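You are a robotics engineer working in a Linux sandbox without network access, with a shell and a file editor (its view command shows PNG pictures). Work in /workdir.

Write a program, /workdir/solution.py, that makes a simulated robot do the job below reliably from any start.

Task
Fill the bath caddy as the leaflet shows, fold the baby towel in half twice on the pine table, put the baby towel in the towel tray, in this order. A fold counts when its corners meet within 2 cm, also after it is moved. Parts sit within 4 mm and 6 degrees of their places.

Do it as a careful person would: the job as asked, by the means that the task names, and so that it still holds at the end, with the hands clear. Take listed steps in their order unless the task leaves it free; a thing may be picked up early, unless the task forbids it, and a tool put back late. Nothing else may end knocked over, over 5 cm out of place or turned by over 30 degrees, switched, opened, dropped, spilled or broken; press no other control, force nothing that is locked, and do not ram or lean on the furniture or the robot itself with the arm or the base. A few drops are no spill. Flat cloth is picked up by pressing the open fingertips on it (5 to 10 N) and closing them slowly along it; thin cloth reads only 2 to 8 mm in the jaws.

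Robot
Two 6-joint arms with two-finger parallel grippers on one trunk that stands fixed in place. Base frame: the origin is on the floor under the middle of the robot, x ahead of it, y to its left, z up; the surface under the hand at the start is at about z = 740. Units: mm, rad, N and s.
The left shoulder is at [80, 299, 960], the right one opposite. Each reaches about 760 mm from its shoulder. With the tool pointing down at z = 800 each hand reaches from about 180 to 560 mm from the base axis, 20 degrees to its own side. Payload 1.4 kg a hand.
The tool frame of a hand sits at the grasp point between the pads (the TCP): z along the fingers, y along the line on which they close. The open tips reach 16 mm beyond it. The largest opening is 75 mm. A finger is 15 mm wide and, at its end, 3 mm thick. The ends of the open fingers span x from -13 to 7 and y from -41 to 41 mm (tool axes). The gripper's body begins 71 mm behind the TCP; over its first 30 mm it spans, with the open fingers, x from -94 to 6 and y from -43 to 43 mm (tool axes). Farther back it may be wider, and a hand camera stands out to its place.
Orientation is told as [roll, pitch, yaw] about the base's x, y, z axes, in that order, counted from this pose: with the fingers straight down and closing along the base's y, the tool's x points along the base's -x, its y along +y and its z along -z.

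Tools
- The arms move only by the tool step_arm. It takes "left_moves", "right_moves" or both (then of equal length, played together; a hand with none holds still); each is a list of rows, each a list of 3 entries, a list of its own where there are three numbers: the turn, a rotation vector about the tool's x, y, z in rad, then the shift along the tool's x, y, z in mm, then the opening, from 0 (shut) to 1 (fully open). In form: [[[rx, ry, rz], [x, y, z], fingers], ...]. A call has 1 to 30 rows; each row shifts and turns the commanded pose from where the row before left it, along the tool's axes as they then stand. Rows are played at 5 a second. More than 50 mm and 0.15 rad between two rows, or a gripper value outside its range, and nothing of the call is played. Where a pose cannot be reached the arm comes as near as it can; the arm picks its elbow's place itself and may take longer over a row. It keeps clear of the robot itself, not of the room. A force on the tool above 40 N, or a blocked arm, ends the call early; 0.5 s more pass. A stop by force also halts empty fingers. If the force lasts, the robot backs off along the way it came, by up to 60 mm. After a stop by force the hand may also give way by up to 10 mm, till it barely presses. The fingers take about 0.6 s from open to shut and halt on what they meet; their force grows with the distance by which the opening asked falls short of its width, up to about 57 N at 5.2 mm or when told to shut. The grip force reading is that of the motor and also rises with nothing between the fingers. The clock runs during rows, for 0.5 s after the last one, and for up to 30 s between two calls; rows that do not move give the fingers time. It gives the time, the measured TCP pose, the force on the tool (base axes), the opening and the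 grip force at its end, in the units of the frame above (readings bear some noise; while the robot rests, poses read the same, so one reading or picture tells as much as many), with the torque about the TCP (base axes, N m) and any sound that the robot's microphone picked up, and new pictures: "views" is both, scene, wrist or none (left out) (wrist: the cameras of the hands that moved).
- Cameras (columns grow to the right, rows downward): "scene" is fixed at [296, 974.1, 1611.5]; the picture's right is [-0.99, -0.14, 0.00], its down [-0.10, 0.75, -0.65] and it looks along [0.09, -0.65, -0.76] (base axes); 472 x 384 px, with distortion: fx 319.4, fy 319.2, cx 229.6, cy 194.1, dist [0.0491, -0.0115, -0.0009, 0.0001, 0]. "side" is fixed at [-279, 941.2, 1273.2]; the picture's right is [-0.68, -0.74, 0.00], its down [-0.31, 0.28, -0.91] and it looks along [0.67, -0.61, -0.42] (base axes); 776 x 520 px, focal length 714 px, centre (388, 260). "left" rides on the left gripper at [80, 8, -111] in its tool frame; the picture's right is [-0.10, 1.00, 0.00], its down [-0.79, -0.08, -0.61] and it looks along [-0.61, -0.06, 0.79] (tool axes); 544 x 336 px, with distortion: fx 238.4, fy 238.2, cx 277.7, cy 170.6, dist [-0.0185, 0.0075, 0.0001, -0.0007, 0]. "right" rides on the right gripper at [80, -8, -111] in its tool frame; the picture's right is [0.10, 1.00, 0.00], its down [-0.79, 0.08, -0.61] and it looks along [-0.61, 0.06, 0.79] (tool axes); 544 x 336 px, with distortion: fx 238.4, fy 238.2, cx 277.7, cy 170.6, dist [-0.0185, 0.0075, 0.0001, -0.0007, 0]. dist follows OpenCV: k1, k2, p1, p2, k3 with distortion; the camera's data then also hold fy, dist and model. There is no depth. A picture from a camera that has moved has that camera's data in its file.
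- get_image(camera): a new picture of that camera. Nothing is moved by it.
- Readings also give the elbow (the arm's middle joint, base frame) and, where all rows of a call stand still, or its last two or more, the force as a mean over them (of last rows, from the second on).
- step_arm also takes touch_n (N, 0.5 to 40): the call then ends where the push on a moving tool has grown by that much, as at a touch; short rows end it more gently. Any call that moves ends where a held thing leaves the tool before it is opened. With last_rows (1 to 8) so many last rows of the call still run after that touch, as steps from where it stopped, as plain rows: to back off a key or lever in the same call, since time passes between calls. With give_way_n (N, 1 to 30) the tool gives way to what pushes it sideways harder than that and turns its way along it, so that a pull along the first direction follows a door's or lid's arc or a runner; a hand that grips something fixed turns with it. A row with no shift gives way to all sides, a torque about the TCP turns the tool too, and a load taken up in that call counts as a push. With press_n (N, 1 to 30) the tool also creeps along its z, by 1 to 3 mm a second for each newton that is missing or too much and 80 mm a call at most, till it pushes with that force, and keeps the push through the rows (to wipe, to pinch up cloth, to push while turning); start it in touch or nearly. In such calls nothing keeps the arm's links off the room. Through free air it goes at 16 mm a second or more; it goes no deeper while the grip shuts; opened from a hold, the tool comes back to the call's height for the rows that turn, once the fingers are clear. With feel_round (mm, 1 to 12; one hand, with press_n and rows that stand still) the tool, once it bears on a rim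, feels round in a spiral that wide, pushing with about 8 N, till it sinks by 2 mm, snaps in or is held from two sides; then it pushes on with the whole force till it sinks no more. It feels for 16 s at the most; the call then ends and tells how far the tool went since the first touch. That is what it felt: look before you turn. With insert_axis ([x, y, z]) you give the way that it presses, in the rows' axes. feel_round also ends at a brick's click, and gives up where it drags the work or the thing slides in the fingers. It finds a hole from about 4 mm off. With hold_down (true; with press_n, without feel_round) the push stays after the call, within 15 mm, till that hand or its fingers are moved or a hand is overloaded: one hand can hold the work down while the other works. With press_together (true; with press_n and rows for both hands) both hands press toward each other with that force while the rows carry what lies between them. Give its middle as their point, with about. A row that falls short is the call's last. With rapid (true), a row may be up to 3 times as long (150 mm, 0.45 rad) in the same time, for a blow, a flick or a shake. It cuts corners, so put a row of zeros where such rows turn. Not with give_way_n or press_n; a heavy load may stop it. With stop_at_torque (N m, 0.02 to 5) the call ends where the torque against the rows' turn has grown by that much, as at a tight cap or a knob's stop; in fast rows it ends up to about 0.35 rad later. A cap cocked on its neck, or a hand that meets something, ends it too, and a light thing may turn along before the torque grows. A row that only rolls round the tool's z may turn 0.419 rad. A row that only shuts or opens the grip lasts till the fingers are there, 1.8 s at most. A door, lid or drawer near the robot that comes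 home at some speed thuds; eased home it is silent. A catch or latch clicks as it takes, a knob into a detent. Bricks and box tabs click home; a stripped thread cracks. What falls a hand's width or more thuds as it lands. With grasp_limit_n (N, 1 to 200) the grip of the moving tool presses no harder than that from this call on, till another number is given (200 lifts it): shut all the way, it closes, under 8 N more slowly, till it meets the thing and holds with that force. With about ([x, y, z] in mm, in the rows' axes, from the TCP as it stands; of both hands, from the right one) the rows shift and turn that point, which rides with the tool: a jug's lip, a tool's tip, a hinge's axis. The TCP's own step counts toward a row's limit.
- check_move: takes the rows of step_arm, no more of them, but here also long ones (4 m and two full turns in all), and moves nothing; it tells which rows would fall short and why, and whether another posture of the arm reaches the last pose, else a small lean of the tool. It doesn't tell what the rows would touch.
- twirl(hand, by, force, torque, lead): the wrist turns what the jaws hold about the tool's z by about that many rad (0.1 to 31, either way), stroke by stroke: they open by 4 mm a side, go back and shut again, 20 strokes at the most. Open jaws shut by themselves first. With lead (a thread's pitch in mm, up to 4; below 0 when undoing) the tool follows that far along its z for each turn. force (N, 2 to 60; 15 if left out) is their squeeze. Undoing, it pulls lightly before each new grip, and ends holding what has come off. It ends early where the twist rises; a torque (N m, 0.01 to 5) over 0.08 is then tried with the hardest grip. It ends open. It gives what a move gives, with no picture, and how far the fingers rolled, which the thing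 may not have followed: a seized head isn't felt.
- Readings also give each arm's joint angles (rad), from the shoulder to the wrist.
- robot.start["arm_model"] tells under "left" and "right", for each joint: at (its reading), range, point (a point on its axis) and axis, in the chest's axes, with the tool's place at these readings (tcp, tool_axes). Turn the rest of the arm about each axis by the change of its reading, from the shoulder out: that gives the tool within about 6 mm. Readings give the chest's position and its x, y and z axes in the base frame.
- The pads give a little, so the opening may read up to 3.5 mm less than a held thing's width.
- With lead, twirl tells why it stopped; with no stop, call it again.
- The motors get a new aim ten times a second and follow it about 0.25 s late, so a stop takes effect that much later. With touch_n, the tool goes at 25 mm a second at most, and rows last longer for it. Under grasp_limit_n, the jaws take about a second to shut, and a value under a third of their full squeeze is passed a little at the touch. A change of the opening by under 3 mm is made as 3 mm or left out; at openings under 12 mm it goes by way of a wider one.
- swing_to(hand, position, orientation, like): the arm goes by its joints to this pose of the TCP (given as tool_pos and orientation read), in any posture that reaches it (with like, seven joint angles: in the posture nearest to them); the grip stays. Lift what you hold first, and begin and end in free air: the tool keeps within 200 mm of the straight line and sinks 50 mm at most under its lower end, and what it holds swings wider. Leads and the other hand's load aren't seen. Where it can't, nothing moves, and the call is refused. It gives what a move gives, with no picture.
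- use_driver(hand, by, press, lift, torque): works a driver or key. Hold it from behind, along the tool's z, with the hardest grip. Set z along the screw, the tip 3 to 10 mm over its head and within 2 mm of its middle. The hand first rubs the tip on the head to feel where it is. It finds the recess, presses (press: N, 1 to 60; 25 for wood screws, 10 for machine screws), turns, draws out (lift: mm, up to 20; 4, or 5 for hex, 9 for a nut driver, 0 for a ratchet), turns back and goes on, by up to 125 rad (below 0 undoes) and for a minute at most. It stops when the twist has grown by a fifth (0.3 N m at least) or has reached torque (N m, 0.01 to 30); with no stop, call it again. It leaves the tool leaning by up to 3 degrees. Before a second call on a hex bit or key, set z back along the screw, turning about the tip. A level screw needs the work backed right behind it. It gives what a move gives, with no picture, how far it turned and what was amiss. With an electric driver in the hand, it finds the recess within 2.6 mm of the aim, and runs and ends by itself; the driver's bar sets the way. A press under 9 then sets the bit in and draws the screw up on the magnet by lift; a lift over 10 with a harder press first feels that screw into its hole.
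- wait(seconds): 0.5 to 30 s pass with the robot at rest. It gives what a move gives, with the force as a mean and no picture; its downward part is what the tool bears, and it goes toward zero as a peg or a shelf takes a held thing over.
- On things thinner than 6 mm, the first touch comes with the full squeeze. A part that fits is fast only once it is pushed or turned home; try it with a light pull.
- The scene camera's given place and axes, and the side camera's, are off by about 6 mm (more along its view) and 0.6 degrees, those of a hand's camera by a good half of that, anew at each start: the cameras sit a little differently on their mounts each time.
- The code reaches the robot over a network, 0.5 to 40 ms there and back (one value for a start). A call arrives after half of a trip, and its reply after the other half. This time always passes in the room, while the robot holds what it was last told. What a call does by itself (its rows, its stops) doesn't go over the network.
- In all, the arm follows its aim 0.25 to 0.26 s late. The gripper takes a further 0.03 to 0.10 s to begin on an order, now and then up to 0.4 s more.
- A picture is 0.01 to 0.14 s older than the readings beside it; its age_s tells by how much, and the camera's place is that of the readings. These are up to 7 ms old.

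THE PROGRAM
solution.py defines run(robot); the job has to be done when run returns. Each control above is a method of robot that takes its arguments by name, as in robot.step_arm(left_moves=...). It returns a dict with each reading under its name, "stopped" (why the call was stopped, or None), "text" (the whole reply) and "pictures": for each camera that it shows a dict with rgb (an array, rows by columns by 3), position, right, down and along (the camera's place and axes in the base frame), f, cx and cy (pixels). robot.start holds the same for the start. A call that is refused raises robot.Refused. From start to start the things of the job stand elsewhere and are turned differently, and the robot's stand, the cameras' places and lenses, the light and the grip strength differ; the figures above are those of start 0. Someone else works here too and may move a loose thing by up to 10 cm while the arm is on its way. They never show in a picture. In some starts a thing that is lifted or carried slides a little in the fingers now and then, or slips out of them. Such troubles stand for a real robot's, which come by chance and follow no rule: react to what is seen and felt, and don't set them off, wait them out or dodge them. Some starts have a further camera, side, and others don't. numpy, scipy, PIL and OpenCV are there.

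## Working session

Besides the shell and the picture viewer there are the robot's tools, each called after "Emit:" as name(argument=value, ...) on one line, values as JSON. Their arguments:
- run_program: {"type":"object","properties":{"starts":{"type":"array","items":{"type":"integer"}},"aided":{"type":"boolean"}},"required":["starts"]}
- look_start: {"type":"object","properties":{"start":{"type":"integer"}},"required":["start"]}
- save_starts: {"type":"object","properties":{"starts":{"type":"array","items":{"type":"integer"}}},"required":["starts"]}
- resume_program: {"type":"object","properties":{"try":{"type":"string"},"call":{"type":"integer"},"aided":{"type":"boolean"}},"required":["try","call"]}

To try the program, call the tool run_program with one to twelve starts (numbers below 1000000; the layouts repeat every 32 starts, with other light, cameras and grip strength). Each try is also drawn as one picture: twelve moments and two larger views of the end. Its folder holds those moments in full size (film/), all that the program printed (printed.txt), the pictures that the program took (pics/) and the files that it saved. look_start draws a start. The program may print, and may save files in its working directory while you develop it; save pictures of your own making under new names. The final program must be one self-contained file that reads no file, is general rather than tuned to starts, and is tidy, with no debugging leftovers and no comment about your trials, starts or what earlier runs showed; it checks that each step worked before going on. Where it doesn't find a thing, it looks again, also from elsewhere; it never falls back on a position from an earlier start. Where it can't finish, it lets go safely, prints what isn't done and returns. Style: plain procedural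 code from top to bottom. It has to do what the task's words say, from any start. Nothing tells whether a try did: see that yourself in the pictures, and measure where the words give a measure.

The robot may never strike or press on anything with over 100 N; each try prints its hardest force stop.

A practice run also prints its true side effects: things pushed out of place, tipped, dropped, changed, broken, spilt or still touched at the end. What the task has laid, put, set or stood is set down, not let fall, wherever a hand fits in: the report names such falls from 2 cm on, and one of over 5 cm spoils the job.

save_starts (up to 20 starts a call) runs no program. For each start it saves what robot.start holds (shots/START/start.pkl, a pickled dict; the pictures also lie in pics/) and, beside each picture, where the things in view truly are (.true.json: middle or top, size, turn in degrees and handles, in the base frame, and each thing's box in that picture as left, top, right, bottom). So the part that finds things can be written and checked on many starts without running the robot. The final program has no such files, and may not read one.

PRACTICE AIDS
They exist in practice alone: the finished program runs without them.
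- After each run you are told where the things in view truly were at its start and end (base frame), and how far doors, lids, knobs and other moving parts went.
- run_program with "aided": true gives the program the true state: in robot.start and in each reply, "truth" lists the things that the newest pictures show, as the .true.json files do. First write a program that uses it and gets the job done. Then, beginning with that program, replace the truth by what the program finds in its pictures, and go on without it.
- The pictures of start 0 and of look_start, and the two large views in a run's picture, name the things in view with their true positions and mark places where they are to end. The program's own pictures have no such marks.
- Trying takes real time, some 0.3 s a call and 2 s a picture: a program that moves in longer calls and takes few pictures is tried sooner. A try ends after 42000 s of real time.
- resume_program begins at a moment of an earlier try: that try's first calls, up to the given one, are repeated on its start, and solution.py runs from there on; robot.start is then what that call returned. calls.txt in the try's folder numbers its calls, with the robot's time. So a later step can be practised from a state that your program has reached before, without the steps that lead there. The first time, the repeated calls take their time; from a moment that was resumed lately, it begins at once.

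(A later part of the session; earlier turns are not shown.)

Emit:
run_program(starts=[8,9,11,15,19,23,34,6,12,13,14,20], aided=true)

```text
start 8: the program ran to its end; ended at 1819 s after 1126 calls; force stops 0; side effects: none; picture: runs/093_start8/film.png
truly, at the start (base frame, mm): bath caddy middle [609.0, 425.0, 760.0], turned -110.0 degrees; bath foam bottle middle [429.0, 813.0, 802.0], turned -140.0 degrees; shampoo bottle middle [636.0, 680.0, 799.0], turned -35.0 degrees; body milk bottle middle [454.0, 548.0, 794.0], turned 171.0 degrees; massage oil bottle middle [529.0, 692.0, 789.0], turned -123.0 degrees; caddy divider middle [377.0, 646.0, 769.0], turned -93.0 degrees; caddy divider middle [374.0, 594.0, 769.0], turned -93.0 degrees; baby soap middle [436.0, 396.0, 752.0], turned -131.0 degrees; cream jar middle [512.0, 810.0, 763.0], turned 98.0 degrees; little duck middle [370.0, 494.0, 764.0], turned 167.0 degrees; baby hairbrush middle [387.0, 281.0, 805.0], turned -73.0 degrees; bath thermometer middle [446.0, 302.0, 797.0], turned -73.0 degrees; baby towel middle [490.0, 90.0, 745.0], its own corners [[313.0, 207.0, 743.0], [332.0, -51.0, 743.0], [665.0, -5.0, 743.0], [651.0, 220.0, 743.0]], 96% lying open; pine table top [695.0, 250.0, 740.0], turned -90.0 degrees; towel tray top [477.0, -176.0, 744.0], turned -101.0 degrees; slotted block middle [376.0, 620.0, 750.0], turned -93.0 degrees
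truly, at the end (base frame, mm): bath caddy middle [609.0, 425.0, 760.0], turned -110.0 degrees; bath foam bottle middle [679.0, 505.0, 808.0], turned 169.0 degrees; shampoo bottle middle [660.0, 453.0, 805.0], turned -33.0 degrees; body milk bottle middle [644.0, 401.0, 800.0], turned -137.0 degrees; massage oil bottle middle [624.0, 346.0, 795.0], turned 105.0 degrees; caddy divider middle [573.0, 415.0, 769.0], turned -110.0 degrees; caddy divider middle [599.0, 486.0, 769.0], turned -110.0 degrees; baby soap middle [609.0, 524.0, 758.0], turned -111.0 degrees; cream jar middle [589.0, 450.0, 769.0], turned 64.0 degrees; little duck middle [563.0, 381.0, 770.0], turned -112.0 degrees; baby hairbrush middle [535.0, 325.0, 806.0], turned -111.0 degrees; bath thermometer middle [605.0, 304.0, 798.0], turned -73.0 degrees; baby towel middle [477.0, -162.0, 756.0], its own corners [[541.0, -99.0, 755.0], [560.0, -102.0, 759.0], [561.0, -114.0, 769.0], [546.0, -101.0, 747.0]], 28% lying open; pine table top [695.0, 250.0, 740.0], turned -90.0 degrees; towel tray top [477.0, -176.0, 744.0], turned -101.0 degrees; brush block middle [420.0, 292.0, 756.0], turned -71.0 degrees
While moving the shampoo bottle: the hand did not get to its goal
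The caddy is filled, and the towel lies folded in the tray. Not done: the soap does not sit quite right.

start 9: the program ran to its end; ended at 1356 s after 897 calls; force stops 0; side effects: none; picture: runs/093_start9/film.png
truly, at the start (base frame, mm): bath caddy middle [472.0, 343.0, 760.0], turned 91.0 degrees; bath foam bottle middle [541.0, 531.0, 802.0], turned 93.0 degrees; shampoo bottle middle [327.0, 718.0, 799.0], turned 21.0 degrees; body milk bottle middle [541.0, 587.0, 794.0], turned -12.0 degrees; massage oil bottle middle [227.0, 472.0, 789.0], turned -21.0 degrees; caddy divider middle [291.0, 609.0, 769.0], turned -74.0 degrees; caddy divider middle [305.0, 559.0, 769.0], turned -74.0 degrees; baby soap middle [277.0, 318.0, 752.0], turned 53.0 degrees; cream jar middle [317.0, 424.0, 763.0], turned 111.0 degrees; little duck middle [402.0, 662.0, 764.0], turned -44.0 degrees; baby hairbrush middle [291.0, 219.0, 805.0], turned -95.0 degrees; bath thermometer middle [353.0, 217.0, 797.0], turned -95.0 degrees; baby towel middle [441.0, 36.0, 745.0], its own corners [[271.0, 164.0, 743.0], [274.0, -95.0, 743.0], [610.0, -70.0, 743.0], [610.0, 156.0, 743.0]], 95% lying open; pine table top [595.0, 200.0, 740.0], turned -90.0 degrees; towel tray top [494.0, -277.0, 744.0], turned -69.0 degrees; brush block middle [323.0, 219.0, 756.0], turned -95.0 degrees
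truly, at the end (base frame, mm): bath caddy middle [472.0, 343.0, 760.0], turned 91.0 degrees; bath foam bottle middle [435.0, 242.0, 808.0], turned 28.0 degrees; shampoo bottle middle [433.0, 298.0, 805.0], turned 17.0 degrees; body milk bottle middle [433.0, 352.0, 800.0], turned -100.0 degrees; massage oil bottle middle [432.0, 410.0, 795.0], turned -49.0 degrees; caddy divider middle [502.0, 288.0, 769.0], turned -89.0 degrees; caddy divider middle [500.0, 365.0, 769.0], turned -88.0 degrees; baby soap middle [504.0, 248.0, 758.0], turned -89.0 degrees; cream jar middle [502.0, 327.0, 769.0], turned -21.0 degrees; little duck middle [501.0, 404.0, 770.0], turned 93.0 degrees; baby hairbrush middle [504.0, 463.0, 806.0], turned 91.0 degrees; bath thermometer middle [431.0, 459.0, 798.0], turned -7.0 degrees; baby towel middle [486.0, -258.0, 755.0], its own corners [[530.0, -170.0, 755.0], [537.0, -167.0, 762.0], [550.0, -186.0, 765.0], [530.0, -171.0, 747.0]], 28% lying open; pine table top [595.0, 200.0, 740.0], turned -90.0 degrees; towel tray top [494.0, -277.0, 744.0], turned -69.0 degrees; brush block middle [325.0, 219.0, 756.0], turned -94.0 degrees
The caddy is filled, and the towel lies folded in the tray. Not done: nothing.

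start 11: the program ran to its end; ended at 2445 s after 1501 calls; force stops 0; side effects: bp thermometer is still touched; picture: runs/093_start11/film.png
truly, at the start (base frame, mm): bath caddy middle [606.0, 350.0, 760.0], turned -90.0 degrees; bath foam bottle middle [449.0, 554.0, 802.0], turned 113.0 degrees; shampoo bottle middle [614.0, 670.0, 799.0], turned -124.0 degrees; body milk bottle middle [303.0, 633.0, 794.0], turned 131.0 degrees; massage oil bottle middle [478.0, 221.0, 789.0], turned -81.0 degrees; caddy divider middle [321.0, 496.0, 769.0], turned -61.0 degrees; caddy divider middle [346.0, 451.0, 769.0], turned -61.0 degrees; baby soap middle [550.0, 559.0, 752.0], turned 12.0 degrees; cream jar middle [345.0, 342.0, 763.0], turned -174.0 degrees; little duck middle [487.0, 451.0, 764.0], turned 87.0 degrees; baby hairbrush middle [330.0, 195.0, 805.0], turned -91.0 degrees; bath thermometer middle [392.0, 197.0, 797.0], turned -91.0 degrees; baby towel middle [428.0, 9.0, 745.0], its own corners [[259.0, 138.0, 743.0], [260.0, -122.0, 743.0], [596.0, -98.0, 743.0], [597.0, 128.0, 743.0]], 94% lying open; pine table top [645.0, 150.0, 740.0], turned -90.0 degrees; towel tray top [526.0, -322.0, 744.0], turned -116.0 degrees; slotted block middle [333.0, 474.0, 750.0], turned -61.0 degrees
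truly, at the end (base frame, mm): bath caddy middle [606.0, 350.0, 760.0], turned -90.0 degrees; bath foam bottle middle [645.0, 452.0, 808.0], turned 119.0 degrees; shampoo bottle middle [644.0, 395.0, 805.0], turned -150.0 degrees; body milk bottle middle [647.0, 340.0, 800.0], turned 78.0 degrees; massage oil bottle middle [647.0, 283.0, 795.0], turned -52.0 degrees; caddy divider middle [577.0, 328.0, 769.0], turned -90.0 degrees; caddy divider middle [577.0, 404.0, 769.0], turned -90.0 degrees; baby soap middle [575.0, 440.0, 758.0], turned 89.0 degrees; cream jar middle [578.0, 367.0, 769.0], turned -138.0 degrees; little duck middle [576.0, 288.0, 770.0], turned -91.0 degrees; baby hairbrush middle [571.0, 230.0, 806.0], turned -89.0 degrees; bath thermometer middle [642.0, 231.0, 838.0], turned -58.0 degrees; baby towel middle [428.0, 9.0, 745.0], its own corners [[259.0, 138.0, 743.0], [260.0, -122.0, 743.0], [596.0, -98.0, 743.0], [597.0, 128.0, 743.0]], 94% lying open; pine table top [645.0, 150.0, 740.0], turned -90.0 degrees; towel tray top [526.0, -322.0, 744.0], turned -116.0 degrees; caddy leaflet middle [864.0, 390.0, 873.0], turned -76.0 degrees
While moving the bath foam bottle: it did not go into its place
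While moving the body milk bottle: the hand did not get to its goal
While moving the soap: a pose is out of reach
While moving the duck: the caddy is not where it was

start 15: the program ran to its end; ended at 1471 s after 982 calls; force stops 0; side effects: none; picture: runs/093_start15/film.png
truly, at the start (base frame, mm): bath caddy middle [432.0, 366.0, 760.0], turned 100.0 degrees; bath foam bottle middle [578.0, 606.0, 802.0], turned 145.0 degrees; shampoo bottle middle [360.0, 625.0, 799.0], turned 96.0 degrees; body milk bottle middle [386.0, 683.0, 794.0], turned -97.0 degrees; massage oil bottle middle [491.0, 627.0, 789.0], turned 46.0 degrees; caddy divider middle [278.0, 672.0, 769.0], turned -91.0 degrees; caddy divider middle [278.0, 620.0, 769.0], turned -91.0 degrees; baby soap middle [467.0, 737.0, 752.0], turned 118.0 degrees; cream jar middle [238.0, 376.0, 763.0], turned -82.0 degrees; little duck middle [207.0, 449.0, 764.0], turned -124.0 degrees; baby hairbrush middle [233.0, 216.0, 805.0], turned -66.0 degrees; bath thermometer middle [289.0, 243.0, 797.0], turned -66.0 degrees; baby towel middle [360.0, 50.0, 745.0], its own corners [[191.0, 178.0, 743.0], [193.0, -81.0, 743.0], [529.0, -56.0, 743.0], [529.0, 169.0, 743.0]], 97% lying open; pine table top [545.0, 200.0, 740.0], turned -90.0 degrees; towel tray top [398.0, -196.0, 744.0], turned -84.0 degrees; brush block middle [261.0, 231.0, 756.0], turned -66.0 degrees
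truly, at the end (base frame, mm): bath caddy middle [432.0, 366.0, 760.0], turned 100.0 degrees; bath foam bottle middle [412.0, 259.0, 808.0], turned 125.0 degrees; shampoo bottle middle [401.0, 315.0, 805.0], turned 106.0 degrees; body milk bottle middle [391.0, 368.0, 800.0], turned 152.0 degrees; massage oil bottle middle [381.0, 425.0, 795.0], turned 16.0 degrees; caddy divider middle [456.0, 392.0, 769.0], turned -80.0 degrees; caddy divider middle [470.0, 317.0, 769.0], turned -80.0 degrees; baby soap middle [476.0, 281.0, 758.0], turned -79.0 degrees; cream jar middle [464.0, 355.0, 769.0], turned 155.0 degrees; little duck middle [452.0, 431.0, 770.0], turned 100.0 degrees; baby hairbrush middle [445.0, 489.0, 806.0], turned 99.0 degrees; bath thermometer middle [375.0, 475.0, 798.0], turned 22.0 degrees; baby towel middle [395.0, -180.0, 756.0], its own corners [[454.0, -102.0, 755.0], [458.0, -101.0, 761.0], [458.0, -119.0, 777.0], [458.0, -103.0, 747.0]], 26% lying open; pine table top [545.0, 200.0, 740.0], turned -90.0 degrees; towel tray top [398.0, -196.0, 744.0], turned -84.0 degrees; brush block middle [268.0, 230.0, 756.0], turned -64.0 degrees
The caddy is filled, and the towel lies folded in the tray. Not done: nothing.

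start 19: the program ran to its end; ended at 342 s after 215 calls; force stops 0; side effects: none; picture: runs/093_start19/film.png
truly, at the start (base frame, mm): bath caddy middle [559.0, 358.0, 760.0], turned -90.0 degrees; bath foam bottle middle [680.0, 443.0, 802.0], turned -100.0 degrees; shampoo bottle middle [680.0, 542.0, 799.0], turned 16.0 degrees; body milk bottle middle [313.0, 601.0, 794.0], turned -131.0 degrees; massage oil bottle middle [398.0, 331.0, 789.0], turned -97.0 degrees; caddy divider middle [434.0, 567.0, 769.0], turned -96.0 degrees; caddy divider middle [429.0, 516.0, 769.0], turned -96.0 degrees; baby soap middle [534.0, 633.0, 752.0], turned 151.0 degrees; cream jar middle [347.0, 451.0, 763.0], turned -85.0 degrees; little duck middle [551.0, 539.0, 764.0], turned 176.0 degrees; baby hairbrush middle [345.0, 252.0, 805.0], turned -110.0 degrees; bath thermometer middle [405.0, 233.0, 797.0], turned -110.0 degrees; baby towel middle [575.0, 58.0, 745.0], its own corners [[410.0, 192.0, 743.0], [403.0, -67.0, 743.0], [740.0, -54.0, 743.0], [748.0, 172.0, 743.0]], 95% lying open; pine table top [695.0, 200.0, 740.0], turned -90.0 degrees; towel tray top [543.0, -216.0, 744.0], turned -103.0 degrees; brush block middle [376.0, 244.0, 756.0], turned -110.0 degrees
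truly, at the end (base frame, mm): bath caddy middle [559.0, 358.0, 760.0], turned -90.0 degrees; bath foam bottle middle [680.0, 443.0, 802.0], turned -100.0 degrees; shampoo bottle middle [680.0, 542.0, 799.0], turned 16.0 degrees; body milk bottle middle [313.0, 601.0, 794.0], turned -131.0 degrees; massage oil bottle middle [398.0, 331.0, 789.0], turned -97.0 degrees; caddy divider middle [529.0, 413.0, 769.0], turned -90.0 degrees; caddy divider middle [531.0, 337.0, 769.0], turned -90.0 degrees; baby soap middle [600.0, 618.0, 752.0], turned 151.0 degrees; cream jar middle [347.0, 451.0, 763.0], turned -85.0 degrees; little duck middle [551.0, 539.0, 764.0], turned 176.0 degrees; baby hairbrush middle [345.0, 252.0, 805.0], turned -110.0 degrees; bath thermometer middle [405.0, 233.0, 797.0], turned -110.0 degrees; baby towel middle [575.0, 58.0, 745.0], its own corners [[410.0, 192.0, 743.0], [403.0, -67.0, 743.0], [740.0, -54.0, 743.0], [748.0, 172.0, 743.0]], 95% lying open; pine table top [695.0, 200.0, 740.0], turned -90.0 degrees; towel tray top [543.0, -216.0, 744.0], turned -103.0 degrees; brush block middle [376.0, 244.0, 756.0], turned -110.0 degrees
Stopped, because the soap could not be brought to its place. Not done: the soap is not in its place in the caddy; the cream jar is not in its place in the caddy; the duck is not in its place in the caddy; the bath foam bottle is not in its place in the caddy; the shampoo bottle is not in its place in the caddy; the body milk bottle is not in its place in the caddy; the massage oil bottle is not in its place in the caddy; the hairbrush is not in its place in the caddy; the thermometer is not in its place in the caddy; the towel is not folded twice; the towel is not in the tray.

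start 23: the program ran to its end; ended at 1242 s after 833 calls; force stops 0; side effects: none; picture: runs/093_start23/film.png
truly, at the start (base frame, mm): bath caddy middle [455.0, 316.0, 760.0], turned -90.0 degrees; bath foam bottle middle [570.0, 516.0, 802.0], turned -163.0 degrees; shampoo bottle middle [450.0, 691.0, 799.0], turned 79.0 degrees; body milk bottle middle [580.0, 331.0, 794.0], turned -60.0 degrees; massage oil bottle middle [331.0, 490.0, 789.0], turned 166.0 degrees; caddy divider middle [337.0, 619.0, 769.0], turned -100.0 degrees; caddy divider middle [328.0, 567.0, 769.0], turned -100.0 degrees; baby soap middle [528.0, 684.0, 752.0], turned 104.0 degrees; cream jar middle [269.0, 473.0, 763.0], turned 78.0 degrees; little duck middle [331.0, 347.0, 764.0], turned 6.0 degrees; baby hairbrush middle [253.0, 220.0, 805.0], turned -89.0 degrees; bath thermometer middle [315.0, 224.0, 797.0], turned -89.0 degrees; baby towel middle [449.0, 55.0, 745.0], its own corners [[274.0, 176.0, 743.0], [288.0, -83.0, 743.0], [622.0, -42.0, 743.0], [612.0, 183.0, 743.0]], 96% lying open; pine table top [595.0, 200.0, 740.0], turned -90.0 degrees; towel tray top [462.0, -248.0, 744.0], turned -109.0 degrees; slotted block middle [333.0, 593.0, 750.0], turned -100.0 degrees
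truly, at the end (base frame, mm): bath caddy middle [455.0, 316.0, 760.0], turned -90.0 degrees; bath foam bottle middle [496.0, 417.0, 808.0], turned -179.0 degrees; shampoo bottle middle [494.0, 362.0, 805.0], turned 105.0 degrees; body milk bottle middle [495.0, 306.0, 800.0], turned 12.0 degrees; massage oil bottle middle [496.0, 248.0, 795.0], turned 101.0 degrees; caddy divider middle [425.0, 295.0, 769.0], turned -90.0 degrees; caddy divider middle [425.0, 371.0, 769.0], turned -89.0 degrees; baby soap middle [425.0, 408.0, 758.0], turned 89.0 degrees; cream jar middle [425.0, 334.0, 769.0], turned 142.0 degrees; little duck middle [426.0, 258.0, 770.0], turned -89.0 degrees; baby hairbrush middle [420.0, 197.0, 806.0], turned -91.0 degrees; bath thermometer middle [493.0, 199.0, 798.0], turned -119.0 degrees; baby towel middle [463.0, -228.0, 757.0], its own corners [[554.0, -188.0, 750.0], [568.0, -192.0, 754.0], [544.0, -202.0, 768.0], [539.0, -183.0, 747.0]], 28% lying open; pine table top [595.0, 200.0, 740.0], turned -90.0 degrees; towel tray top [462.0, -248.0, 744.0], turned -109.0 degrees; brush block middle [293.0, 223.0, 756.0], turned -88.0 degrees
The caddy is filled, and the towel lies folded in the tray. Not done: nothing.

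start 34: the program ran to its end; ended at 1216 s after 829 calls; force stops 0; side effects: none; picture: runs/093_start34/film.png
truly, at the start (base frame, mm): bath caddy middle [464.0, 318.0, 760.0], turned -92.0 degrees; bath foam bottle middle [516.0, 555.0, 802.0], turned -66.0 degrees; shampoo bottle middle [469.0, 700.0, 799.0], turned 146.0 degrees; body milk bottle middle [608.0, 455.0, 794.0], turned -162.0 degrees; massage oil bottle middle [320.0, 694.0, 789.0], turned 178.0 degrees; caddy divider middle [361.0, 597.0, 769.0], turned -87.0 degrees; caddy divider middle [364.0, 545.0, 769.0], turned -87.0 degrees; baby soap middle [285.0, 625.0, 752.0], turned -90.0 degrees; cream jar middle [309.0, 470.0, 763.0], turned -91.0 degrees; little duck middle [300.0, 370.0, 764.0], turned 152.0 degrees; baby hairbrush middle [275.0, 222.0, 805.0], turned -104.0 degrees; bath thermometer middle [336.0, 210.0, 797.0], turned -104.0 degrees; baby towel middle [433.0, 31.0, 745.0], its own corners [[263.0, 159.0, 743.0], [266.0, -101.0, 743.0], [602.0, -75.0, 743.0], [602.0, 152.0, 743.0]], 94% lying open; pine table top [595.0, 200.0, 740.0], turned -90.0 degrees; towel tray top [483.0, -239.0, 744.0], turned -100.0 degrees; brush block middle [306.0, 217.0, 756.0], turned -104.0 degrees
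truly, at the end (base frame, mm): bath caddy middle [464.0, 318.0, 760.0], turned -92.0 degrees; bath foam bottle middle [507.0, 418.0, 808.0], turned -80.0 degrees; shampoo bottle middle [506.0, 361.0, 805.0], turned 150.0 degrees; body milk bottle middle [502.0, 305.0, 800.0], turned -102.0 degrees; massage oil bottle middle [502.0, 249.0, 795.0], turned 76.0 degrees; caddy divider middle [436.0, 374.0, 769.0], turned -92.0 degrees; caddy divider middle [434.0, 298.0, 769.0], turned -92.0 degrees; baby soap middle [439.0, 412.0, 758.0], turned -92.0 degrees; cream jar middle [436.0, 337.0, 769.0], turned -45.0 degrees; little duck middle [432.0, 261.0, 770.0], turned -91.0 degrees; baby hairbrush middle [424.0, 201.0, 806.0], turned -97.0 degrees; bath thermometer middle [494.0, 200.0, 798.0], turned -77.0 degrees; baby towel middle [479.0, -228.0, 756.0], its own corners [[547.0, -162.0, 751.0], [549.0, -161.0, 762.0], [552.0, -161.0, 768.0], [559.0, -176.0, 747.0]], 27% lying open; pine table top [595.0, 200.0, 740.0], turned -90.0 degrees; towel tray top [483.0, -239.0, 744.0], turned -100.0 degrees; brush block middle [310.0, 215.0, 756.0], turned -104.0 degrees
While moving the soap: it slipped out of the fingers
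While moving the hairbrush: stopped in row 5 (left hand): the held thing left the tool; the commanded pose is now the measured one
The caddy is filled, and the towel lies folded in the tray. Not done: nothing.

start 6: the program ran to its end; ended at 1135 s after 760 calls; force stops 0; side effects: none; picture: runs/093_start6/film.png
truly, at the start (base frame, mm): bath caddy middle [474.0, 358.0, 760.0], turned 83.0 degrees; bath foam bottle middle [594.0, 589.0, 802.0], turned 166.0 degrees; shampoo bottle middle [546.0, 655.0, 799.0], turned 29.0 degrees; body milk bottle middle [494.0, 732.0, 794.0], turned -86.0 degrees; massage oil bottle middle [499.0, 593.0, 789.0], turned 119.0 degrees; caddy divider middle [320.0, 660.0, 769.0], turned -79.0 degrees; caddy divider middle [329.0, 609.0, 769.0], turned -79.0 degrees; baby soap middle [233.0, 658.0, 752.0], turned -117.0 degrees; cream jar middle [298.0, 346.0, 763.0], turned 42.0 degrees; little duck middle [308.0, 445.0, 764.0], turned -141.0 degrees; baby hairbrush middle [270.0, 245.0, 805.0], turned -118.0 degrees; bath thermometer middle [326.0, 218.0, 797.0], turned -118.0 degrees; baby towel middle [410.0, 50.0, 745.0], its own corners [[241.0, 178.0, 743.0], [243.0, -81.0, 743.0], [579.0, -56.0, 743.0], [579.0, 169.0, 743.0]], 97% lying open; pine table top [595.0, 200.0, 740.0], turned -90.0 degrees; towel tray top [469.0, -255.0, 744.0], turned -92.0 degrees; brush block middle [298.0, 232.0, 756.0], turned -118.0 degrees
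truly, at the end (base frame, mm): bath caddy middle [474.0, 358.0, 760.0], turned 83.0 degrees; bath foam bottle middle [423.0, 262.0, 808.0], turned 124.0 degrees; shampoo bottle middle [429.0, 318.0, 805.0], turned -50.0 degrees; body milk bottle middle [436.0, 373.0, 800.0], turned -179.0 degrees; massage oil bottle middle [442.0, 430.0, 795.0], turned 144.0 degrees; caddy divider middle [504.0, 376.0, 769.0], turned -96.0 degrees; caddy divider middle [497.0, 300.0, 769.0], turned -97.0 degrees; baby soap middle [492.0, 263.0, 758.0], turned 83.0 degrees; cream jar middle [501.0, 338.0, 769.0], turned 106.0 degrees; little duck middle [512.0, 411.0, 770.0], turned 86.0 degrees; baby hairbrush middle [523.0, 472.0, 806.0], turned 84.0 degrees; bath thermometer middle [452.0, 475.0, 798.0], turned -35.0 degrees; baby towel middle [468.0, -239.0, 756.0], its own corners [[536.0, -170.0, 753.0], [542.0, -170.0, 759.0], [539.0, -181.0, 766.0], [542.0, -172.0, 747.0]], 27% lying open; pine table top [595.0, 200.0, 740.0], turned -90.0 degrees; towel tray top [469.0, -255.0, 744.0], turned -92.0 degrees; brush block middle [304.0, 229.0, 756.0], turned -118.0 degrees
The caddy is filled, and the towel lies folded in the tray. Not done: nothing.

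start 12: the program ran to its end; ended at 1438 s after 946 calls; force stops 0; side effects: none; picture: runs/093_start12/film.png
truly, at the start (base frame, mm): bath caddy middle [484.0, 403.0, 760.0], turned 88.0 degrees; bath foam bottle middle [523.0, 753.0, 802.0], turned 4.0 degrees; shampoo bottle middle [447.0, 830.0, 799.0], turned -149.0 degrees; body milk bottle middle [346.0, 830.0, 794.0], turned 177.0 degrees; massage oil bottle middle [540.0, 575.0, 789.0], turned -28.0 degrees; caddy divider middle [381.0, 669.0, 769.0], turned -87.0 degrees; caddy divider middle [384.0, 618.0, 769.0], turned -87.0 degrees; baby soap middle [271.0, 674.0, 752.0], turned -137.0 degrees; cream jar middle [339.0, 517.0, 763.0], turned 33.0 degrees; little duck middle [244.0, 572.0, 764.0], turned 155.0 degrees; baby hairbrush middle [219.0, 346.0, 805.0], turned -121.0 degrees; bath thermometer middle [274.0, 317.0, 797.0], turned -121.0 degrees; baby towel middle [360.0, 100.0, 745.0], its own corners [[191.0, 228.0, 743.0], [193.0, -31.0, 743.0], [529.0, -6.0, 743.0], [529.0, 219.0, 743.0]], 97% lying open; pine table top [545.0, 250.0, 740.0], turned -90.0 degrees; towel tray top [343.0, -177.0, 744.0], turned -110.0 degrees; brush block middle [247.0, 333.0, 756.0], turned -121.0 degrees
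truly, at the end (base frame, mm): bath caddy middle [484.0, 403.0, 760.0], turned 88.0 degrees; bath foam bottle middle [442.0, 304.0, 808.0], turned -32.0 degrees; shampoo bottle middle [444.0, 359.0, 805.0], turned 116.0 degrees; body milk bottle middle [446.0, 416.0, 800.0], turned 70.0 degrees; massage oil bottle middle [448.0, 471.0, 795.0], turned -77.0 degrees; caddy divider middle [513.0, 423.0, 769.0], turned -92.0 degrees; caddy divider middle [510.0, 347.0, 769.0], turned -92.0 degrees; baby soap middle [509.0, 307.0, 758.0], turned 88.0 degrees; cream jar middle [514.0, 385.0, 769.0], turned 46.0 degrees; little duck middle [516.0, 462.0, 770.0], turned 86.0 degrees; baby hairbrush middle [523.0, 521.0, 806.0], turned 88.0 degrees; bath thermometer middle [452.0, 521.0, 798.0], turned -63.0 degrees; baby towel middle [344.0, -162.0, 756.0], its own corners [[431.0, -117.0, 753.0], [432.0, -116.0, 760.0], [430.0, -129.0, 766.0], [436.0, -120.0, 747.0]], 27% lying open; pine table top [545.0, 250.0, 740.0], turned -90.0 degrees; towel tray top [343.0, -177.0, 744.0], turned -110.0 degrees; brush block middle [253.0, 332.0, 756.0], turned -119.0 degrees
The caddy is filled, and the towel lies folded in the tray. Not done: nothing.

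start 13: the program ran to its end; ended at 1246 s after 803 calls; force stops 0; side effects: none; picture: runs/093_start13/film.png
truly, at the start (base frame, mm): bath caddy middle [523.0, 329.0, 760.0], turned -89.0 degrees; bath foam bottle middle [334.0, 729.0, 802.0], turned 113.0 degrees; shampoo bottle middle [331.0, 396.0, 799.0], turned 178.0 degrees; body milk bottle middle [492.0, 525.0, 794.0], turned -52.0 degrees; massage oil bottle middle [508.0, 679.0, 789.0], turned 55.0 degrees; caddy divider middle [405.0, 575.0, 769.0], turned -114.0 degrees; caddy divider middle [383.0, 528.0, 769.0], turned -114.0 degrees; baby soap middle [250.0, 404.0, 752.0], turned -63.0 degrees; cream jar middle [346.0, 315.0, 763.0], turned 126.0 degrees; little duck middle [618.0, 634.0, 764.0], turned 151.0 degrees; baby hairbrush middle [309.0, 217.0, 805.0], turned -78.0 degrees; bath thermometer middle [369.0, 233.0, 797.0], turned -78.0 degrees; baby towel middle [425.0, 51.0, 745.0], its own corners [[259.0, 183.0, 743.0], [255.0, -76.0, 743.0], [591.0, -59.0, 743.0], [597.0, 167.0, 743.0]], 95% lying open; pine table top [595.0, 200.0, 740.0], turned -90.0 degrees; towel tray top [503.0, -244.0, 744.0], turned -106.0 degrees; slotted block middle [394.0, 552.0, 750.0], turned -114.0 degrees
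truly, at the end (base frame, mm): bath caddy middle [523.0, 329.0, 760.0], turned -89.0 degrees; bath foam bottle middle [562.0, 432.0, 808.0], turned 55.0 degrees; shampoo bottle middle [563.0, 376.0, 805.0], turned -172.0 degrees; body milk bottle middle [563.0, 319.0, 800.0], turned -15.0 degrees; massage oil bottle middle [565.0, 263.0, 795.0], turned 27.0 degrees; caddy divider middle [493.0, 384.0, 769.0], turned -89.0 degrees; caddy divider middle [494.0, 308.0, 769.0], turned -88.0 degrees; baby soap middle [492.0, 420.0, 758.0], turned -88.0 degrees; cream jar middle [493.0, 346.0, 769.0], turned -136.0 degrees; little duck middle [496.0, 270.0, 770.0], turned -89.0 degrees; baby hairbrush middle [491.0, 210.0, 806.0], turned -88.0 degrees; bath thermometer middle [563.0, 215.0, 798.0], turned -56.0 degrees; baby towel middle [508.0, -229.0, 756.0], its own corners [[590.0, -177.0, 756.0], [598.0, -179.0, 762.0], [597.0, -193.0, 767.0], [595.0, -180.0, 747.0]], 27% lying open; pine table top [595.0, 200.0, 740.0], turned -90.0 degrees; towel tray top [503.0, -244.0, 744.0], turned -106.0 degrees; brush block middle [343.0, 225.0, 756.0], turned -77.0 degrees
The caddy is filled, and the towel lies folded in the tray. Not done: nothing.

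start 14: the program ran to its end; ended at 1205 s after 800 calls; force stops 0; side effects: none; picture: runs/093_start14/film.png
truly, at the start (base frame, mm): bath caddy middle [459.0, 358.0, 760.0], turned -90.0 degrees; bath foam bottle middle [450.0, 593.0, 802.0], turned -7.0 degrees; shampoo bottle middle [599.0, 280.0, 799.0], turned -53.0 degrees; body milk bottle middle [704.0, 597.0, 794.0], turned -14.0 degrees; massage oil bottle middle [530.0, 577.0, 789.0], turned 54.0 degrees; caddy divider middle [353.0, 660.0, 769.0], turned -70.0 degrees; caddy divider middle [371.0, 611.0, 769.0], turned -70.0 degrees; baby soap middle [262.0, 690.0, 752.0], turned -71.0 degrees; cream jar middle [367.0, 543.0, 763.0], turned -175.0 degrees; little duck middle [263.0, 345.0, 764.0], turned -36.0 degrees; baby hairbrush middle [252.0, 247.0, 805.0], turned -108.0 degrees; bath thermometer middle [312.0, 230.0, 797.0], turned -108.0 degrees; baby towel middle [408.0, 41.0, 745.0], its own corners [[239.0, 170.0, 743.0], [240.0, -89.0, 743.0], [576.0, -66.0, 743.0], [578.0, 160.0, 743.0]], 96% lying open; pine table top [595.0, 200.0, 740.0], turned -90.0 degrees; towel tray top [365.0, -214.0, 744.0], turned -97.0 degrees; slotted block middle [362.0, 636.0, 750.0], turned -70.0 degrees
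truly, at the end (base frame, mm): bath caddy middle [459.0, 358.0, 760.0], turned -90.0 degrees; bath foam bottle middle [500.0, 459.0, 808.0], turned -30.0 degrees; shampoo bottle middle [500.0, 403.0, 805.0], turned 20.0 degrees; body milk bottle middle [498.0, 347.0, 800.0], turned -26.0 degrees; massage oil bottle middle [499.0, 291.0, 795.0], turned 67.0 degrees; caddy divider middle [430.0, 413.0, 769.0], turned -90.0 degrees; caddy divider middle [429.0, 337.0, 769.0], turned -90.0 degrees; baby soap middle [431.0, 453.0, 758.0], turned -90.0 degrees; cream jar middle [432.0, 375.0, 769.0], turned -148.0 degrees; little duck middle [431.0, 298.0, 770.0], turned -89.0 degrees; baby hairbrush middle [425.0, 240.0, 806.0], turned -90.0 degrees; bath thermometer middle [496.0, 241.0, 798.0], turned -58.0 degrees; baby towel middle [367.0, -196.0, 756.0], its own corners [[445.0, -136.0, 755.0], [451.0, -136.0, 761.0], [450.0, -155.0, 767.0], [448.0, -139.0, 747.0]], 28% lying open; pine table top [595.0, 200.0, 740.0], turned -90.0 degrees; towel tray top [365.0, -214.0, 744.0], turned -97.0 degrees; brush block middle [288.0, 237.0, 756.0], turned -107.0 degrees
The caddy is filled, and the towel lies folded in the tray. Not done: nothing.

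start 20: the program ran to its end; ended at 1733 s after 1059 calls; force stops 0; side effects: none; picture: runs/093_start20/film.png
truly, at the start (base frame, mm): bath caddy middle [529.0, 210.0, 760.0], turned -75.0 degrees; bath foam bottle middle [444.0, 414.0, 802.0], turned 134.0 degrees; shampoo bottle middle [536.0, 462.0, 799.0], turned -142.0 degrees; body milk bottle middle [675.0, 499.0, 794.0], turned -14.0 degrees; massage oil bottle middle [287.0, 279.0, 789.0], turned 171.0 degrees; caddy divider middle [338.0, 492.0, 769.0], turned -91.0 degrees; caddy divider middle [336.0, 440.0, 769.0], turned -91.0 degrees; baby soap middle [563.0, 586.0, 752.0], turned 81.0 degrees; cream jar middle [352.0, 350.0, 763.0], turned 124.0 degrees; little duck middle [377.0, 270.0, 764.0], turned -147.0 degrees; baby hairbrush middle [293.0, 188.0, 805.0], turned -93.0 degrees; bath thermometer middle [355.0, 188.0, 797.0], turned -93.0 degrees; baby towel middle [475.0, -85.0, 745.0], its own corners [[309.0, 48.0, 743.0], [305.0, -212.0, 743.0], [641.0, -196.0, 743.0], [647.0, 30.0, 743.0]], 96% lying open; pine table top [645.0, 50.0, 740.0], turned -90.0 degrees; towel tray top [532.0, -398.0, 744.0], turned -62.0 degrees; slotted block middle [337.0, 466.0, 750.0], turned -91.0 degrees
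truly, at the end (base frame, mm): bath caddy middle [529.0, 210.0, 760.0], turned -75.0 degrees; bath foam bottle middle [543.0, 318.0, 808.0], turned 133.0 degrees; shampoo bottle middle [558.0, 263.0, 805.0], turned 148.0 degrees; body milk bottle middle [570.0, 208.0, 800.0], turned 1.0 degrees; massage oil bottle middle [585.0, 154.0, 795.0], turned -97.0 degrees; caddy divider middle [486.0, 256.0, 769.0], turned -75.0 degrees; caddy divider middle [506.0, 182.0, 769.0], turned -75.0 degrees; baby soap middle [478.0, 292.0, 758.0], turned -76.0 degrees; cream jar middle [498.0, 220.0, 769.0], turned 66.0 degrees; little duck middle [516.0, 144.0, 770.0], turned -77.0 degrees; baby hairbrush middle [525.0, 85.0, 806.0], turned -75.0 degrees; bath thermometer middle [592.0, 109.0, 798.0], turned -159.0 degrees; baby towel middle [475.0, -85.0, 745.0], its own corners [[309.0, 48.0, 743.0], [305.0, -212.0, 743.0], [641.0, -196.0, 743.0], [647.0, 30.0, 743.0]], 96% lying open; pine table top [645.0, 50.0, 740.0], turned -90.0 degrees; towel tray top [532.0, -398.0, 744.0], turned -62.0 degrees; slotted block middle [337.0, 467.0, 750.0], turned -92.0 degrees
Stopped, because not all things sit right in the caddy. Not done: the thermometer is not in its place in the caddy; the towel is not folded twice; the towel is not in the tray.
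```

```bash
cd /workdir; cd tmp; python3 ts.py 093 | cut -c1-170; cd ..; for s in 8 9 15 23 34 6 12 13 14; do echo -n "$s: "; grep '^END ' runs/093_start$s/log.txt | python3 -c "
import sys,re,numpy as np
o=[]
for l in sys.stdin:
    m=re.search(r'\[(.*)\] yaw (\S+) tilt (\S+)',l)
    if not m: o.append('?');continue
    v=np.array(m[1].split(),float);o.append('%.1f'%np.hypot(*v[:2])+('/%s'%m[2] if abs(float(m[2]))>2 else '')+('t%s'%m[3] if float(m[3])>2 else ''))
print(*o)"; done
```

```text
093_start6
  F1 @621 633 [2.5, 2.3] [-0.15, 0.25] l s0.10  c0.1 L( -8  15) R( 15  26) z[ 9. 11.]
  fold2 @671 L2( -8  14) L3(  0   5) L4(-18   3) z[ 9. 14. 22.] max 18 680 [7.9] [-0.05] r s0.25 d120 c0.2 g L( -8  14) R( 21  21)
  tray  @711 L2( -8   8) L3(  0   5) L4( -6  -9) z[13. 18. 25.] max 17 724 [8.0] [0.0] r s0.30 d c0.0 box [-86 -74] [84 58] [0. 0.]  [-73.4]
  jog   @711 L2( -6   2) L3(  0   2) L4( -3  -9) z[13. 19. 26.] max 11  box [-97 -58] [83 87] [0. 0.]  [-46.7]
093_start8
  F1 @973 985 [4.0, 2.0] [-0.15, 0.15] l s0.10  c0.0 L( -2  13) R( 17  22) z[10.  6.]
  fold2 @1023 L2( -2  11) L3( 17   5) L4(  6  -7) z[11. 13. 23.] max 21 1032 [4.8] [-0.15] r s0.25 d120 c3.7 g L( -3  12) R( 20  15)
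  tray  @1063 L2( -4   6) L3( 15   1) L4(  9 -19) z[15. 18. 24.] max 29 1076 [8.8] [-0.05] r s0.30 d c0.1 box [-99 -71] [81 62] [0. 0.]  [-74.2]
  jog   @1063 L2( -6   4) L3( 13   5) L4( 16 -14) z[15. 18. 24.] max 28  box [-102 -70] [85 74] [0. 0.]  [-68.1]
  jog   @1063 L2( -5   1) L3( 14   2) L4( 17 -10) z[15. 19. 29.] max 25  box [-106 -61] [88 88] [0. 0.]  [-47.5]
093_start9
  F1 @757 769 [3.4, 2.5] [-0.15, 0.25] l s0.10  c0.1 L( -1   6) R(  4  12) z[12.  9.]
  fold2 @807 L2( -1   6) L3(  3   2) L4(  0 -11) z[11. 17. 22.] max 17 816 [5.9] [-0.05] r s0.25 d120 c0.2 g L(  0   6) R(  9  13)
  tray  @847 L2(  0   1) L3(  8   3) L4( 18 -21) z[15. 22. 25.] max 28 860 [8.0] [-0.1] r s0.30 d c0.3 box [-79 -84] [97 60] [0. 0.] 
    REGAIN 875 right None [ 52.9 -47.4  74.9 -54.5  70.3  27.9] [-81.6]
  jog   @847 L2(  0   1) L3(  8   1) L4( 13 -21) z[15. 22. 25.] max 26  box [-95 -46] [79 87] [0. 0.]  [-45.6]
093_start11
    Error: CAP
093_start12
  F1 @808 820 [2.9, 2.6] [-0.15, 0.2] l s0.10  c0.0 L( -6  13) R(  9  21) z[10.  8.]
  fold2 @857 L2( -6  13) L3( -6  13) L4(-13   0) z[ 9. 17. 22.] max 14 866 [4.6] [-0.05] l s0.25 d0 c0.5 g L( -6  13) R( 16   9)
  tray  @897 L2( -5   8) L3( -3   9) L4( -9  -7) z[13. 20. 26.] max 17 910 [8.6] [0.0] r s0.30 d c0.0 box [-85 -81] [79 53] [0. 0.]  [-79.]
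  jog   @897 L2( -6   1) L3( -5   2) L4( -3 -11) z[13. 20. 26.] max 13  box [-99 -62] [83 85] [0. 0.]  [-47.8]
093_start13
  F1 @665 677 [3.2, 2.3] [-0.15, 0.25] l s0.10  c0.1 L( -5  11) R(  9  21) z[11.  9.]
  fold2 @714 L2( -5  11) L3(  3   3) L4( -4  -7) z[11. 16. 23.] max 18 723 [5.1] [-0.05] r s0.25 d120 c0.3 g L( -5  11) R( 15  18)
  tray  @754 L2( -4   6) L3(  3   1) L4( -1 -13) z[15. 20. 27.] max 19 767 [8.5] [-0.1] r s0.30 d c0.5 box [-86 -69] [86 61] [0. 0.]  [-70.1]
  jog   @754 L2( -6   1) L3(  3   2) L4(  6 -12) z[16. 22. 27.] max 17  box [-96 -56] [88 88] [0. 0.]  [-48.7]
093_start14
  F1 @662 674 [3.4, 2.4] [-0.15, 0.25] l s0.10  c0.1 L( -2  10) R( 11  21) z[11.  9.]
  fold2 @711 L2( -2  10) L3(  4   3) L4( -4 -11) z[11. 17. 23.] max 21 720 [4.9] [-0.05] r s0.25 d120 c0.3 g L( -3  10) R( 15  18)
  tray  @751 L2( -3   7) L3(  4   5) L4( -1 -17) z[15. 21. 26.] max 24 764 [8.8] [0.0] r s0.30 d c0.0 box [-80 -78] [90 58] [0. 0.]  [-77.8]
  jog   @751 L2( -3   3) L3(  3   3) L4(  4 -16) z[15. 21. 27.] max 20  box [-96 -50] [80 87] [0. 0.]  [-47.4]
093_start15
  F1 @844 856 [3.2, 2.4] [-0.15, 0.25] l s0.10  c0.1 L( -3   9) R(  6  14) z[11. 10.]
    TUCK 7.359578397530235
  fold2 @893 L2( -3   8) L3(  1   7) L4(-10 -13) z[11. 17. 34.] max 23 902 [6.4] [-0.05] r s0.18 d120 c1.0 g L( -3   9) R( 14  11)
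    TUCK 4.879549401154449
  tray  @933 L2( -5   6) L3(  0   8) L4( -4 -15) z[14. 20. 37.] max 23 946 [8.0] [0.0] r s0.30 d c0.0 box [-81 -85] [89 49] [0. 0.]  [-83.9]
  jog   @933 L2( -4   1) L3(  0   2) L4( -2 -16) z[15. 21. 37.] max 18  box [-98 -59] [84 88] [0. 0.]  [-45.9]
093_start19
    REGAIN 29 left None [  4.8  22.3 -27.8  23.  -14.4  22.2]
093_start20

093_start23
  F1 @694 706 [3.0, 1.9] [-0.05, 0.3] l s0.10  c0.3 L( 15   4) R( 18  10) z[11.  4.]
  fold2 @744 L2( 14   1) L3( 28   3) L4(  3 -22) z[ 5. 10. 27.] max 36 753 [4.1] [-0.05] r s0.25 d120 c0.4 g L( 14   4) R( 29   2)
  tray  @784 L2( 14  -7) L3( 29 -10) L4(  0 -23) z[10. 13. 29.] max 32 797 [8.1] [0.0] r s0.30 d c0.0 box [-85 -71] [98 55] [0. 0.]  [-77.]
  jog   @784 L2( 16   0) L3( 30   1) L4( 11 -16) z[10. 14. 28.] max 30  box [-98 -42] [81 87] [0. 0.]  [-44.4]
093_start34
    REGAIN 171 left stopped in row 5 (left hand): the held thing left the tool; the commanded pose is now the meas
    REGAIN 546 left stopped in row 5 (left hand): the held thing left the tool; the commanded pose is now the meas
  F1 @689 701 [2.6, 2.4] [-0.15, 0.25] l s0.10  c0.1 L(-12  14) R( 10  29) z[13.  8.]
  fold2 @739 L2(-12  17) L3( -8  21) L4(-19  23) z[ 8. 14. 21.] max 30 748 [4.6] [-0.05] r s0.25 d120 c0.4 g L(-13  16) R( 13  22)
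    REGAIN 768 right None [ -0.5 -33.9   5.6  25.4 -47.   14.2]
  tray  @780 L2( -9  19) L3( -5  24) L4( -4  20) z[12. 19. 24.] max 25 793 [8.3] [-0.05] r s0.30 d c0.2 box [-90 -80] [84 60] [0. 0.]  [-80.8]
  jog   @780 L2(-15  11) L3(-13  13) L4(-10  13) z[11. 22. 28.] max 18  box [-106 -70] [88 88] [0. 0.]  [-50.1]
8: 1.7 1.6 4.9 1.7 2.1 2.5 2.1 1.2 2.4 0.4 1.1
9: 0.5 0.8 2.8 0.9 1.9 1.4 0.7 1.8 1.4 1.0 2.1
15: 0.1 0.9 1.7 0.8 2.5 1.9 0.6 1.9 0.0 0.8 1.2
23: 1.0 1.0 1.4 1.4 1.0 1.0 1.4 1.0 1.4 0.0 1.4
34: 0.9 0.3 0.7 1.1 1.3 0.6 0.8 1.7 0.7 1.1 3.0t4
6: 0.9 1.5 1.0 0.4 2.9/3 1.2 0.3 0.9 0.8 0.3 2.8t3
12: 1.1 0.7 2.2 1.6 1.4 1.6 1.6 1.7 1.6 0.3 1.2
13: 0.5 0.6 1.6 0.9 1.1 1.5 1.5 0.4 0.9 1.1 1.6
14: 0.0 1.0 2.2 2.0 1.4 1.0 1.0 1.0 0.0 1.4 1.0
```

```bash
cd /workdir && for s in 23 34 9; do echo "== $s"; sed -n '/^STAGE 0/,/^REL fold1/p' runs/093_start$s/log.txt | tr -s ' ' | sed "s/array//g; s/np.float64//g" | cut -c1-210; done
```

```text
== 23
STAGE 0 694
 EDGE 694 [281.3 46.6] yaw 3.4 half 126.7 moved [2.5 1. ] true [(0, 0, 130), (1, -1, -130)]
 lane [278.5 22.4] [ -0. -24.]
 EDGE 703 [283. 45.6] yaw 3.3 half 127.0 moved [ 1.6 -1.1] true [(0, -1, 131), (1, -2, -129)]
 CORNER 703 [ 1.1 -2.4] [-2.6 3. ]
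 CORNER 703 [-0.1 1. ] [-2.4 0.2]
 GRIP 706 [3.0, 1.9] [-0.05, 0.3] l s0.10 c0.3 [('l', ([-1.7, 2. , -1.5]), ([10.2, -4.4])), ('r', ([-2.2, -1.6, 1.3]), ([ 7.8, 30.1]))]
SNAP grip 707 [284 174 745 293 -71 752 607 -73 743 598 186 743] 756.0 0.96
 CARRY 708 [('l', 2.7, ([ 5.6, -7. , 0.3]), ([ 5.3, -4.7])), ('r', 1.6, ([3. , 8.7, 0.8]), ([ 3.1, 29.8]))]
SNAP carry 709 [290 171 759 299 -74 764 607 -73 743 597 186 743] 769.0 0.95
 CARRY 710 [('l', 2.7, ([ 8.2, -8. , 1. ]), ([ 0.3, -5. ])), ('r', 1.6, ([5.3, 7.9, 2.7]), ([-1.8, 29.5]))]
SNAP carry 711 [ 215 142 905 224 -104 911 464 -84 743 434 174 743] 915.0 0.73
 EDGE 715 [451.2 49.3] yaw 7.6 half 124.3 moved [ -5. -16.6] true [(2, 5, 134), (3, 1, -126)]
 CARRY 716 [('l', 2.7, ([ 4.4, -7.9, 0.7]), ([ 0.7, -5. ])), ('r', 1.6, ([2.9, 9.8, 2. ]), ([-3.9, 29.3]))]
SNAP carry 717 [366 176 826 396 -67 834 459 -85 743 435 174 743] 836.0 0.5
 CORNER 719 [ 1.6 -11.9] [-0.6 7.7]
 CORNER 721 [-4.3 -3.6] [-5.1 -1.9]
 CARRY 722 [('l', 2.7, ([ 4.9, -4.9, -0.2]), ([-14.1, -6.9])), ('r', 1.6, ([1. , 5.8, 1.2]), ([-3.9, 29.3]))]
SNAP carry 723 [409 174 780 432 -69 788 459 -85 743 436 174 743] 789.0 0.47
 pre 723
SNAP fold1 727 [451 179 751 476 -73 744 459 -85 743 436 174 743] 759.0 0.51
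REL fold1 [15 5 17 12] z [11 4 3 3] max 21
== 34
STAGE 0 689
 EDGE 689 [256.6 30.5] yaw -0.2 half 127.3 moved [0.6 1.5] true [(0, 6, 129), (1, 10, -131)]
 lane [270.5 27.4] [ 0. -3.]
 EDGE 698 [258.2 30.1] yaw -0.4 half 128.4 moved [ 1.6 -0.4] true [(0, 4, 129), (1, 9, -131)]
 CORNER 698 [ 0.5 -0.5] [ 3.5 -0.6]
 CORNER 698 [-0.5 -0.5] [ 9.2 -0.6]
 GRIP 701 [2.6, 2.4] [-0.15, 0.25] l s0.10 c0.1 [('l', ([-3.8, 1.2, -1.1]), ([ 9.8, -15. ])), ('r', ([-0.9, -8.7, 3.8]), ([ 9.8, 24.7]))]
SNAP grip 702 [ 275 148 744 274 -88 753 585 -103 743 587 156 743] 757.0 0.96
 CARRY 703 [('l', 2.6, ([ 5.3, -9.1, 1.4]), ([ 4.8, -15. ])), ('r', 2.2, ([12.3, -1.1, -2.2]), ([ 5. , 24.7]))]
SNAP carry 704 [ 278 152 758 287 -90 761 585 -103 743 587 156 743] 764.0 0.95
 CARRY 705 [('l', 2.6, ([ 5. , -8.6, 3.9]), ([ -0.1, -14.9])), ('r', 2.1, ([ 6.7, 1.6, -1.4]), ([ 0.1, 24.7]))]
SNAP carry 706 [215 148 906 219 -95 907 459 -90 743 445 169 743] 913.0 0.73
 EDGE 710 [448.8 37.3] yaw 2.5 half 126.0 moved [ -9.3 -10.6] true [(2, -5, 128), (3, -2, -132)]
 CARRY 711 [('l', 2.6, ([ 2.9, -7. , -0.2]), ([ 0.6, -14.9])), ('r', 2.1, ([11.1, 3.6, 2.7]), ([-1.1, 24.7]))]
SNAP carry 712 [376 173 825 400 -68 835 456 -90 743 446 169 743] 835.0 0.52
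 CORNER 714 [0. 0.] [2.8 1.9]
 CORNER 716 [-4. -0.7] [5.5 3.3]
 CARRY 717 [('l', 2.4, ([-2.4, -5.7, -0.6]), ([ 52.3, -12.7])), ('r', 2.1, ([10.9, 4.7, 5.8]), ([-1.1, 24.7]))]
SNAP carry 718 [411 179 780 435 -62 793 456 -90 743 446 169 743] 793.0 0.52
 pre 718
SNAP fold1 722 [435 183 753 465 -61 748 456 -90 743 447 169 743] 761.0 0.53
REL fold1 [-12 14 9 29] z [13 8 3 3] max 30
== 9
STAGE 0 757
 EDGE 757 [271.3 31.6] yaw 1.1 half 127.4 moved [2.3 0.1] true [(0, 2, 132), (1, 0, -127)]
 lane [272.2 31.6] [0. 0.]
 EDGE 766 [272.5 31.6] yaw 0.7 half 128.5 moved [ 1.2 -0. ] true [(0, 0, 132), (1, 0, -127)]
 CORNER 766 [ 0.5 -0.5] [-0.4 2.9]
 CORNER 766 [-1. 1.] [1. 2.4]
 GRIP 769 [3.4, 2.5] [-0.15, 0.25] l s0.10 c0.1 [('l', ([-2.4, 2.9, 0.4]), ([ 10. , -14.8])), ('r', ([-1. , -2. , 3.4]), ([ 9.4, 24.9]))]
SNAP grip 770 [285 155 745 283 -77 755 591 -99 743 595 160 743] 755.0 0.94
 CARRY 771 [('l', 3.2, ([ 5.2, -8.8, 0.7]), ([ 5.1, -14.9])), ('r', 2.5, ([7.6, 8.9, 4. ]), ([ 4.5, 24.8]))]
SNAP carry 772 [288 157 757 291 -81 768 591 -99 743 595 160 743] 768.0 0.95
 CARRY 773 [('l', 3.2, ([ 4.4, -8.6, 0. ]), ([ 0.3, -14.9])), ('r', 2.5, ([6. , 9.4, 1.6]), ([-0.5, 24.7]))]
SNAP carry 774 [211 155 903 214 -84 912 454 -94 743 448 164 743] 912.0 0.75
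 EDGE 778 [450.9 34.7] yaw 1.2 half 125.5 moved [-9.8 0.3] true [(2, 0, 129), (3, 0, -129)]
 CARRY 779 [('l', 3.2, ([ 2.8, -10.2, 1.1]), ([ 0.3, -14.9])), ('r', 2.5, ([2.6, 9.3, 2.5]), ([-0.5, 24.7]))]
SNAP carry 780 [380 170 825 383 -68 835 453 -94 743 448 164 743] 835.0 0.51
 CORNER 782 [ 2.6 -2.9] [-2.7 2.3]
 CORNER 784 [-0.7 -0. ] [-0. 1.3]
 CARRY 785 [('l', 3.2, ([ 2.9, -9.8, 0.1]), ([ 0.3, -14.9])), ('r', 2.5, ([5.5, 7.7, 1. ]), ([-0.5, 24.7]))]
SNAP carry 786 [425 169 779 430 -69 789 453 -94 743 449 164 743] 789.0 0.51
 pre 786
SNAP fold1 790 [448 170 752 457 -82 749 453 -94 743 449 164 743] 759.0 0.52
REL fold1 [-1 6 4 12] z [12 9 3 3] max 13
```

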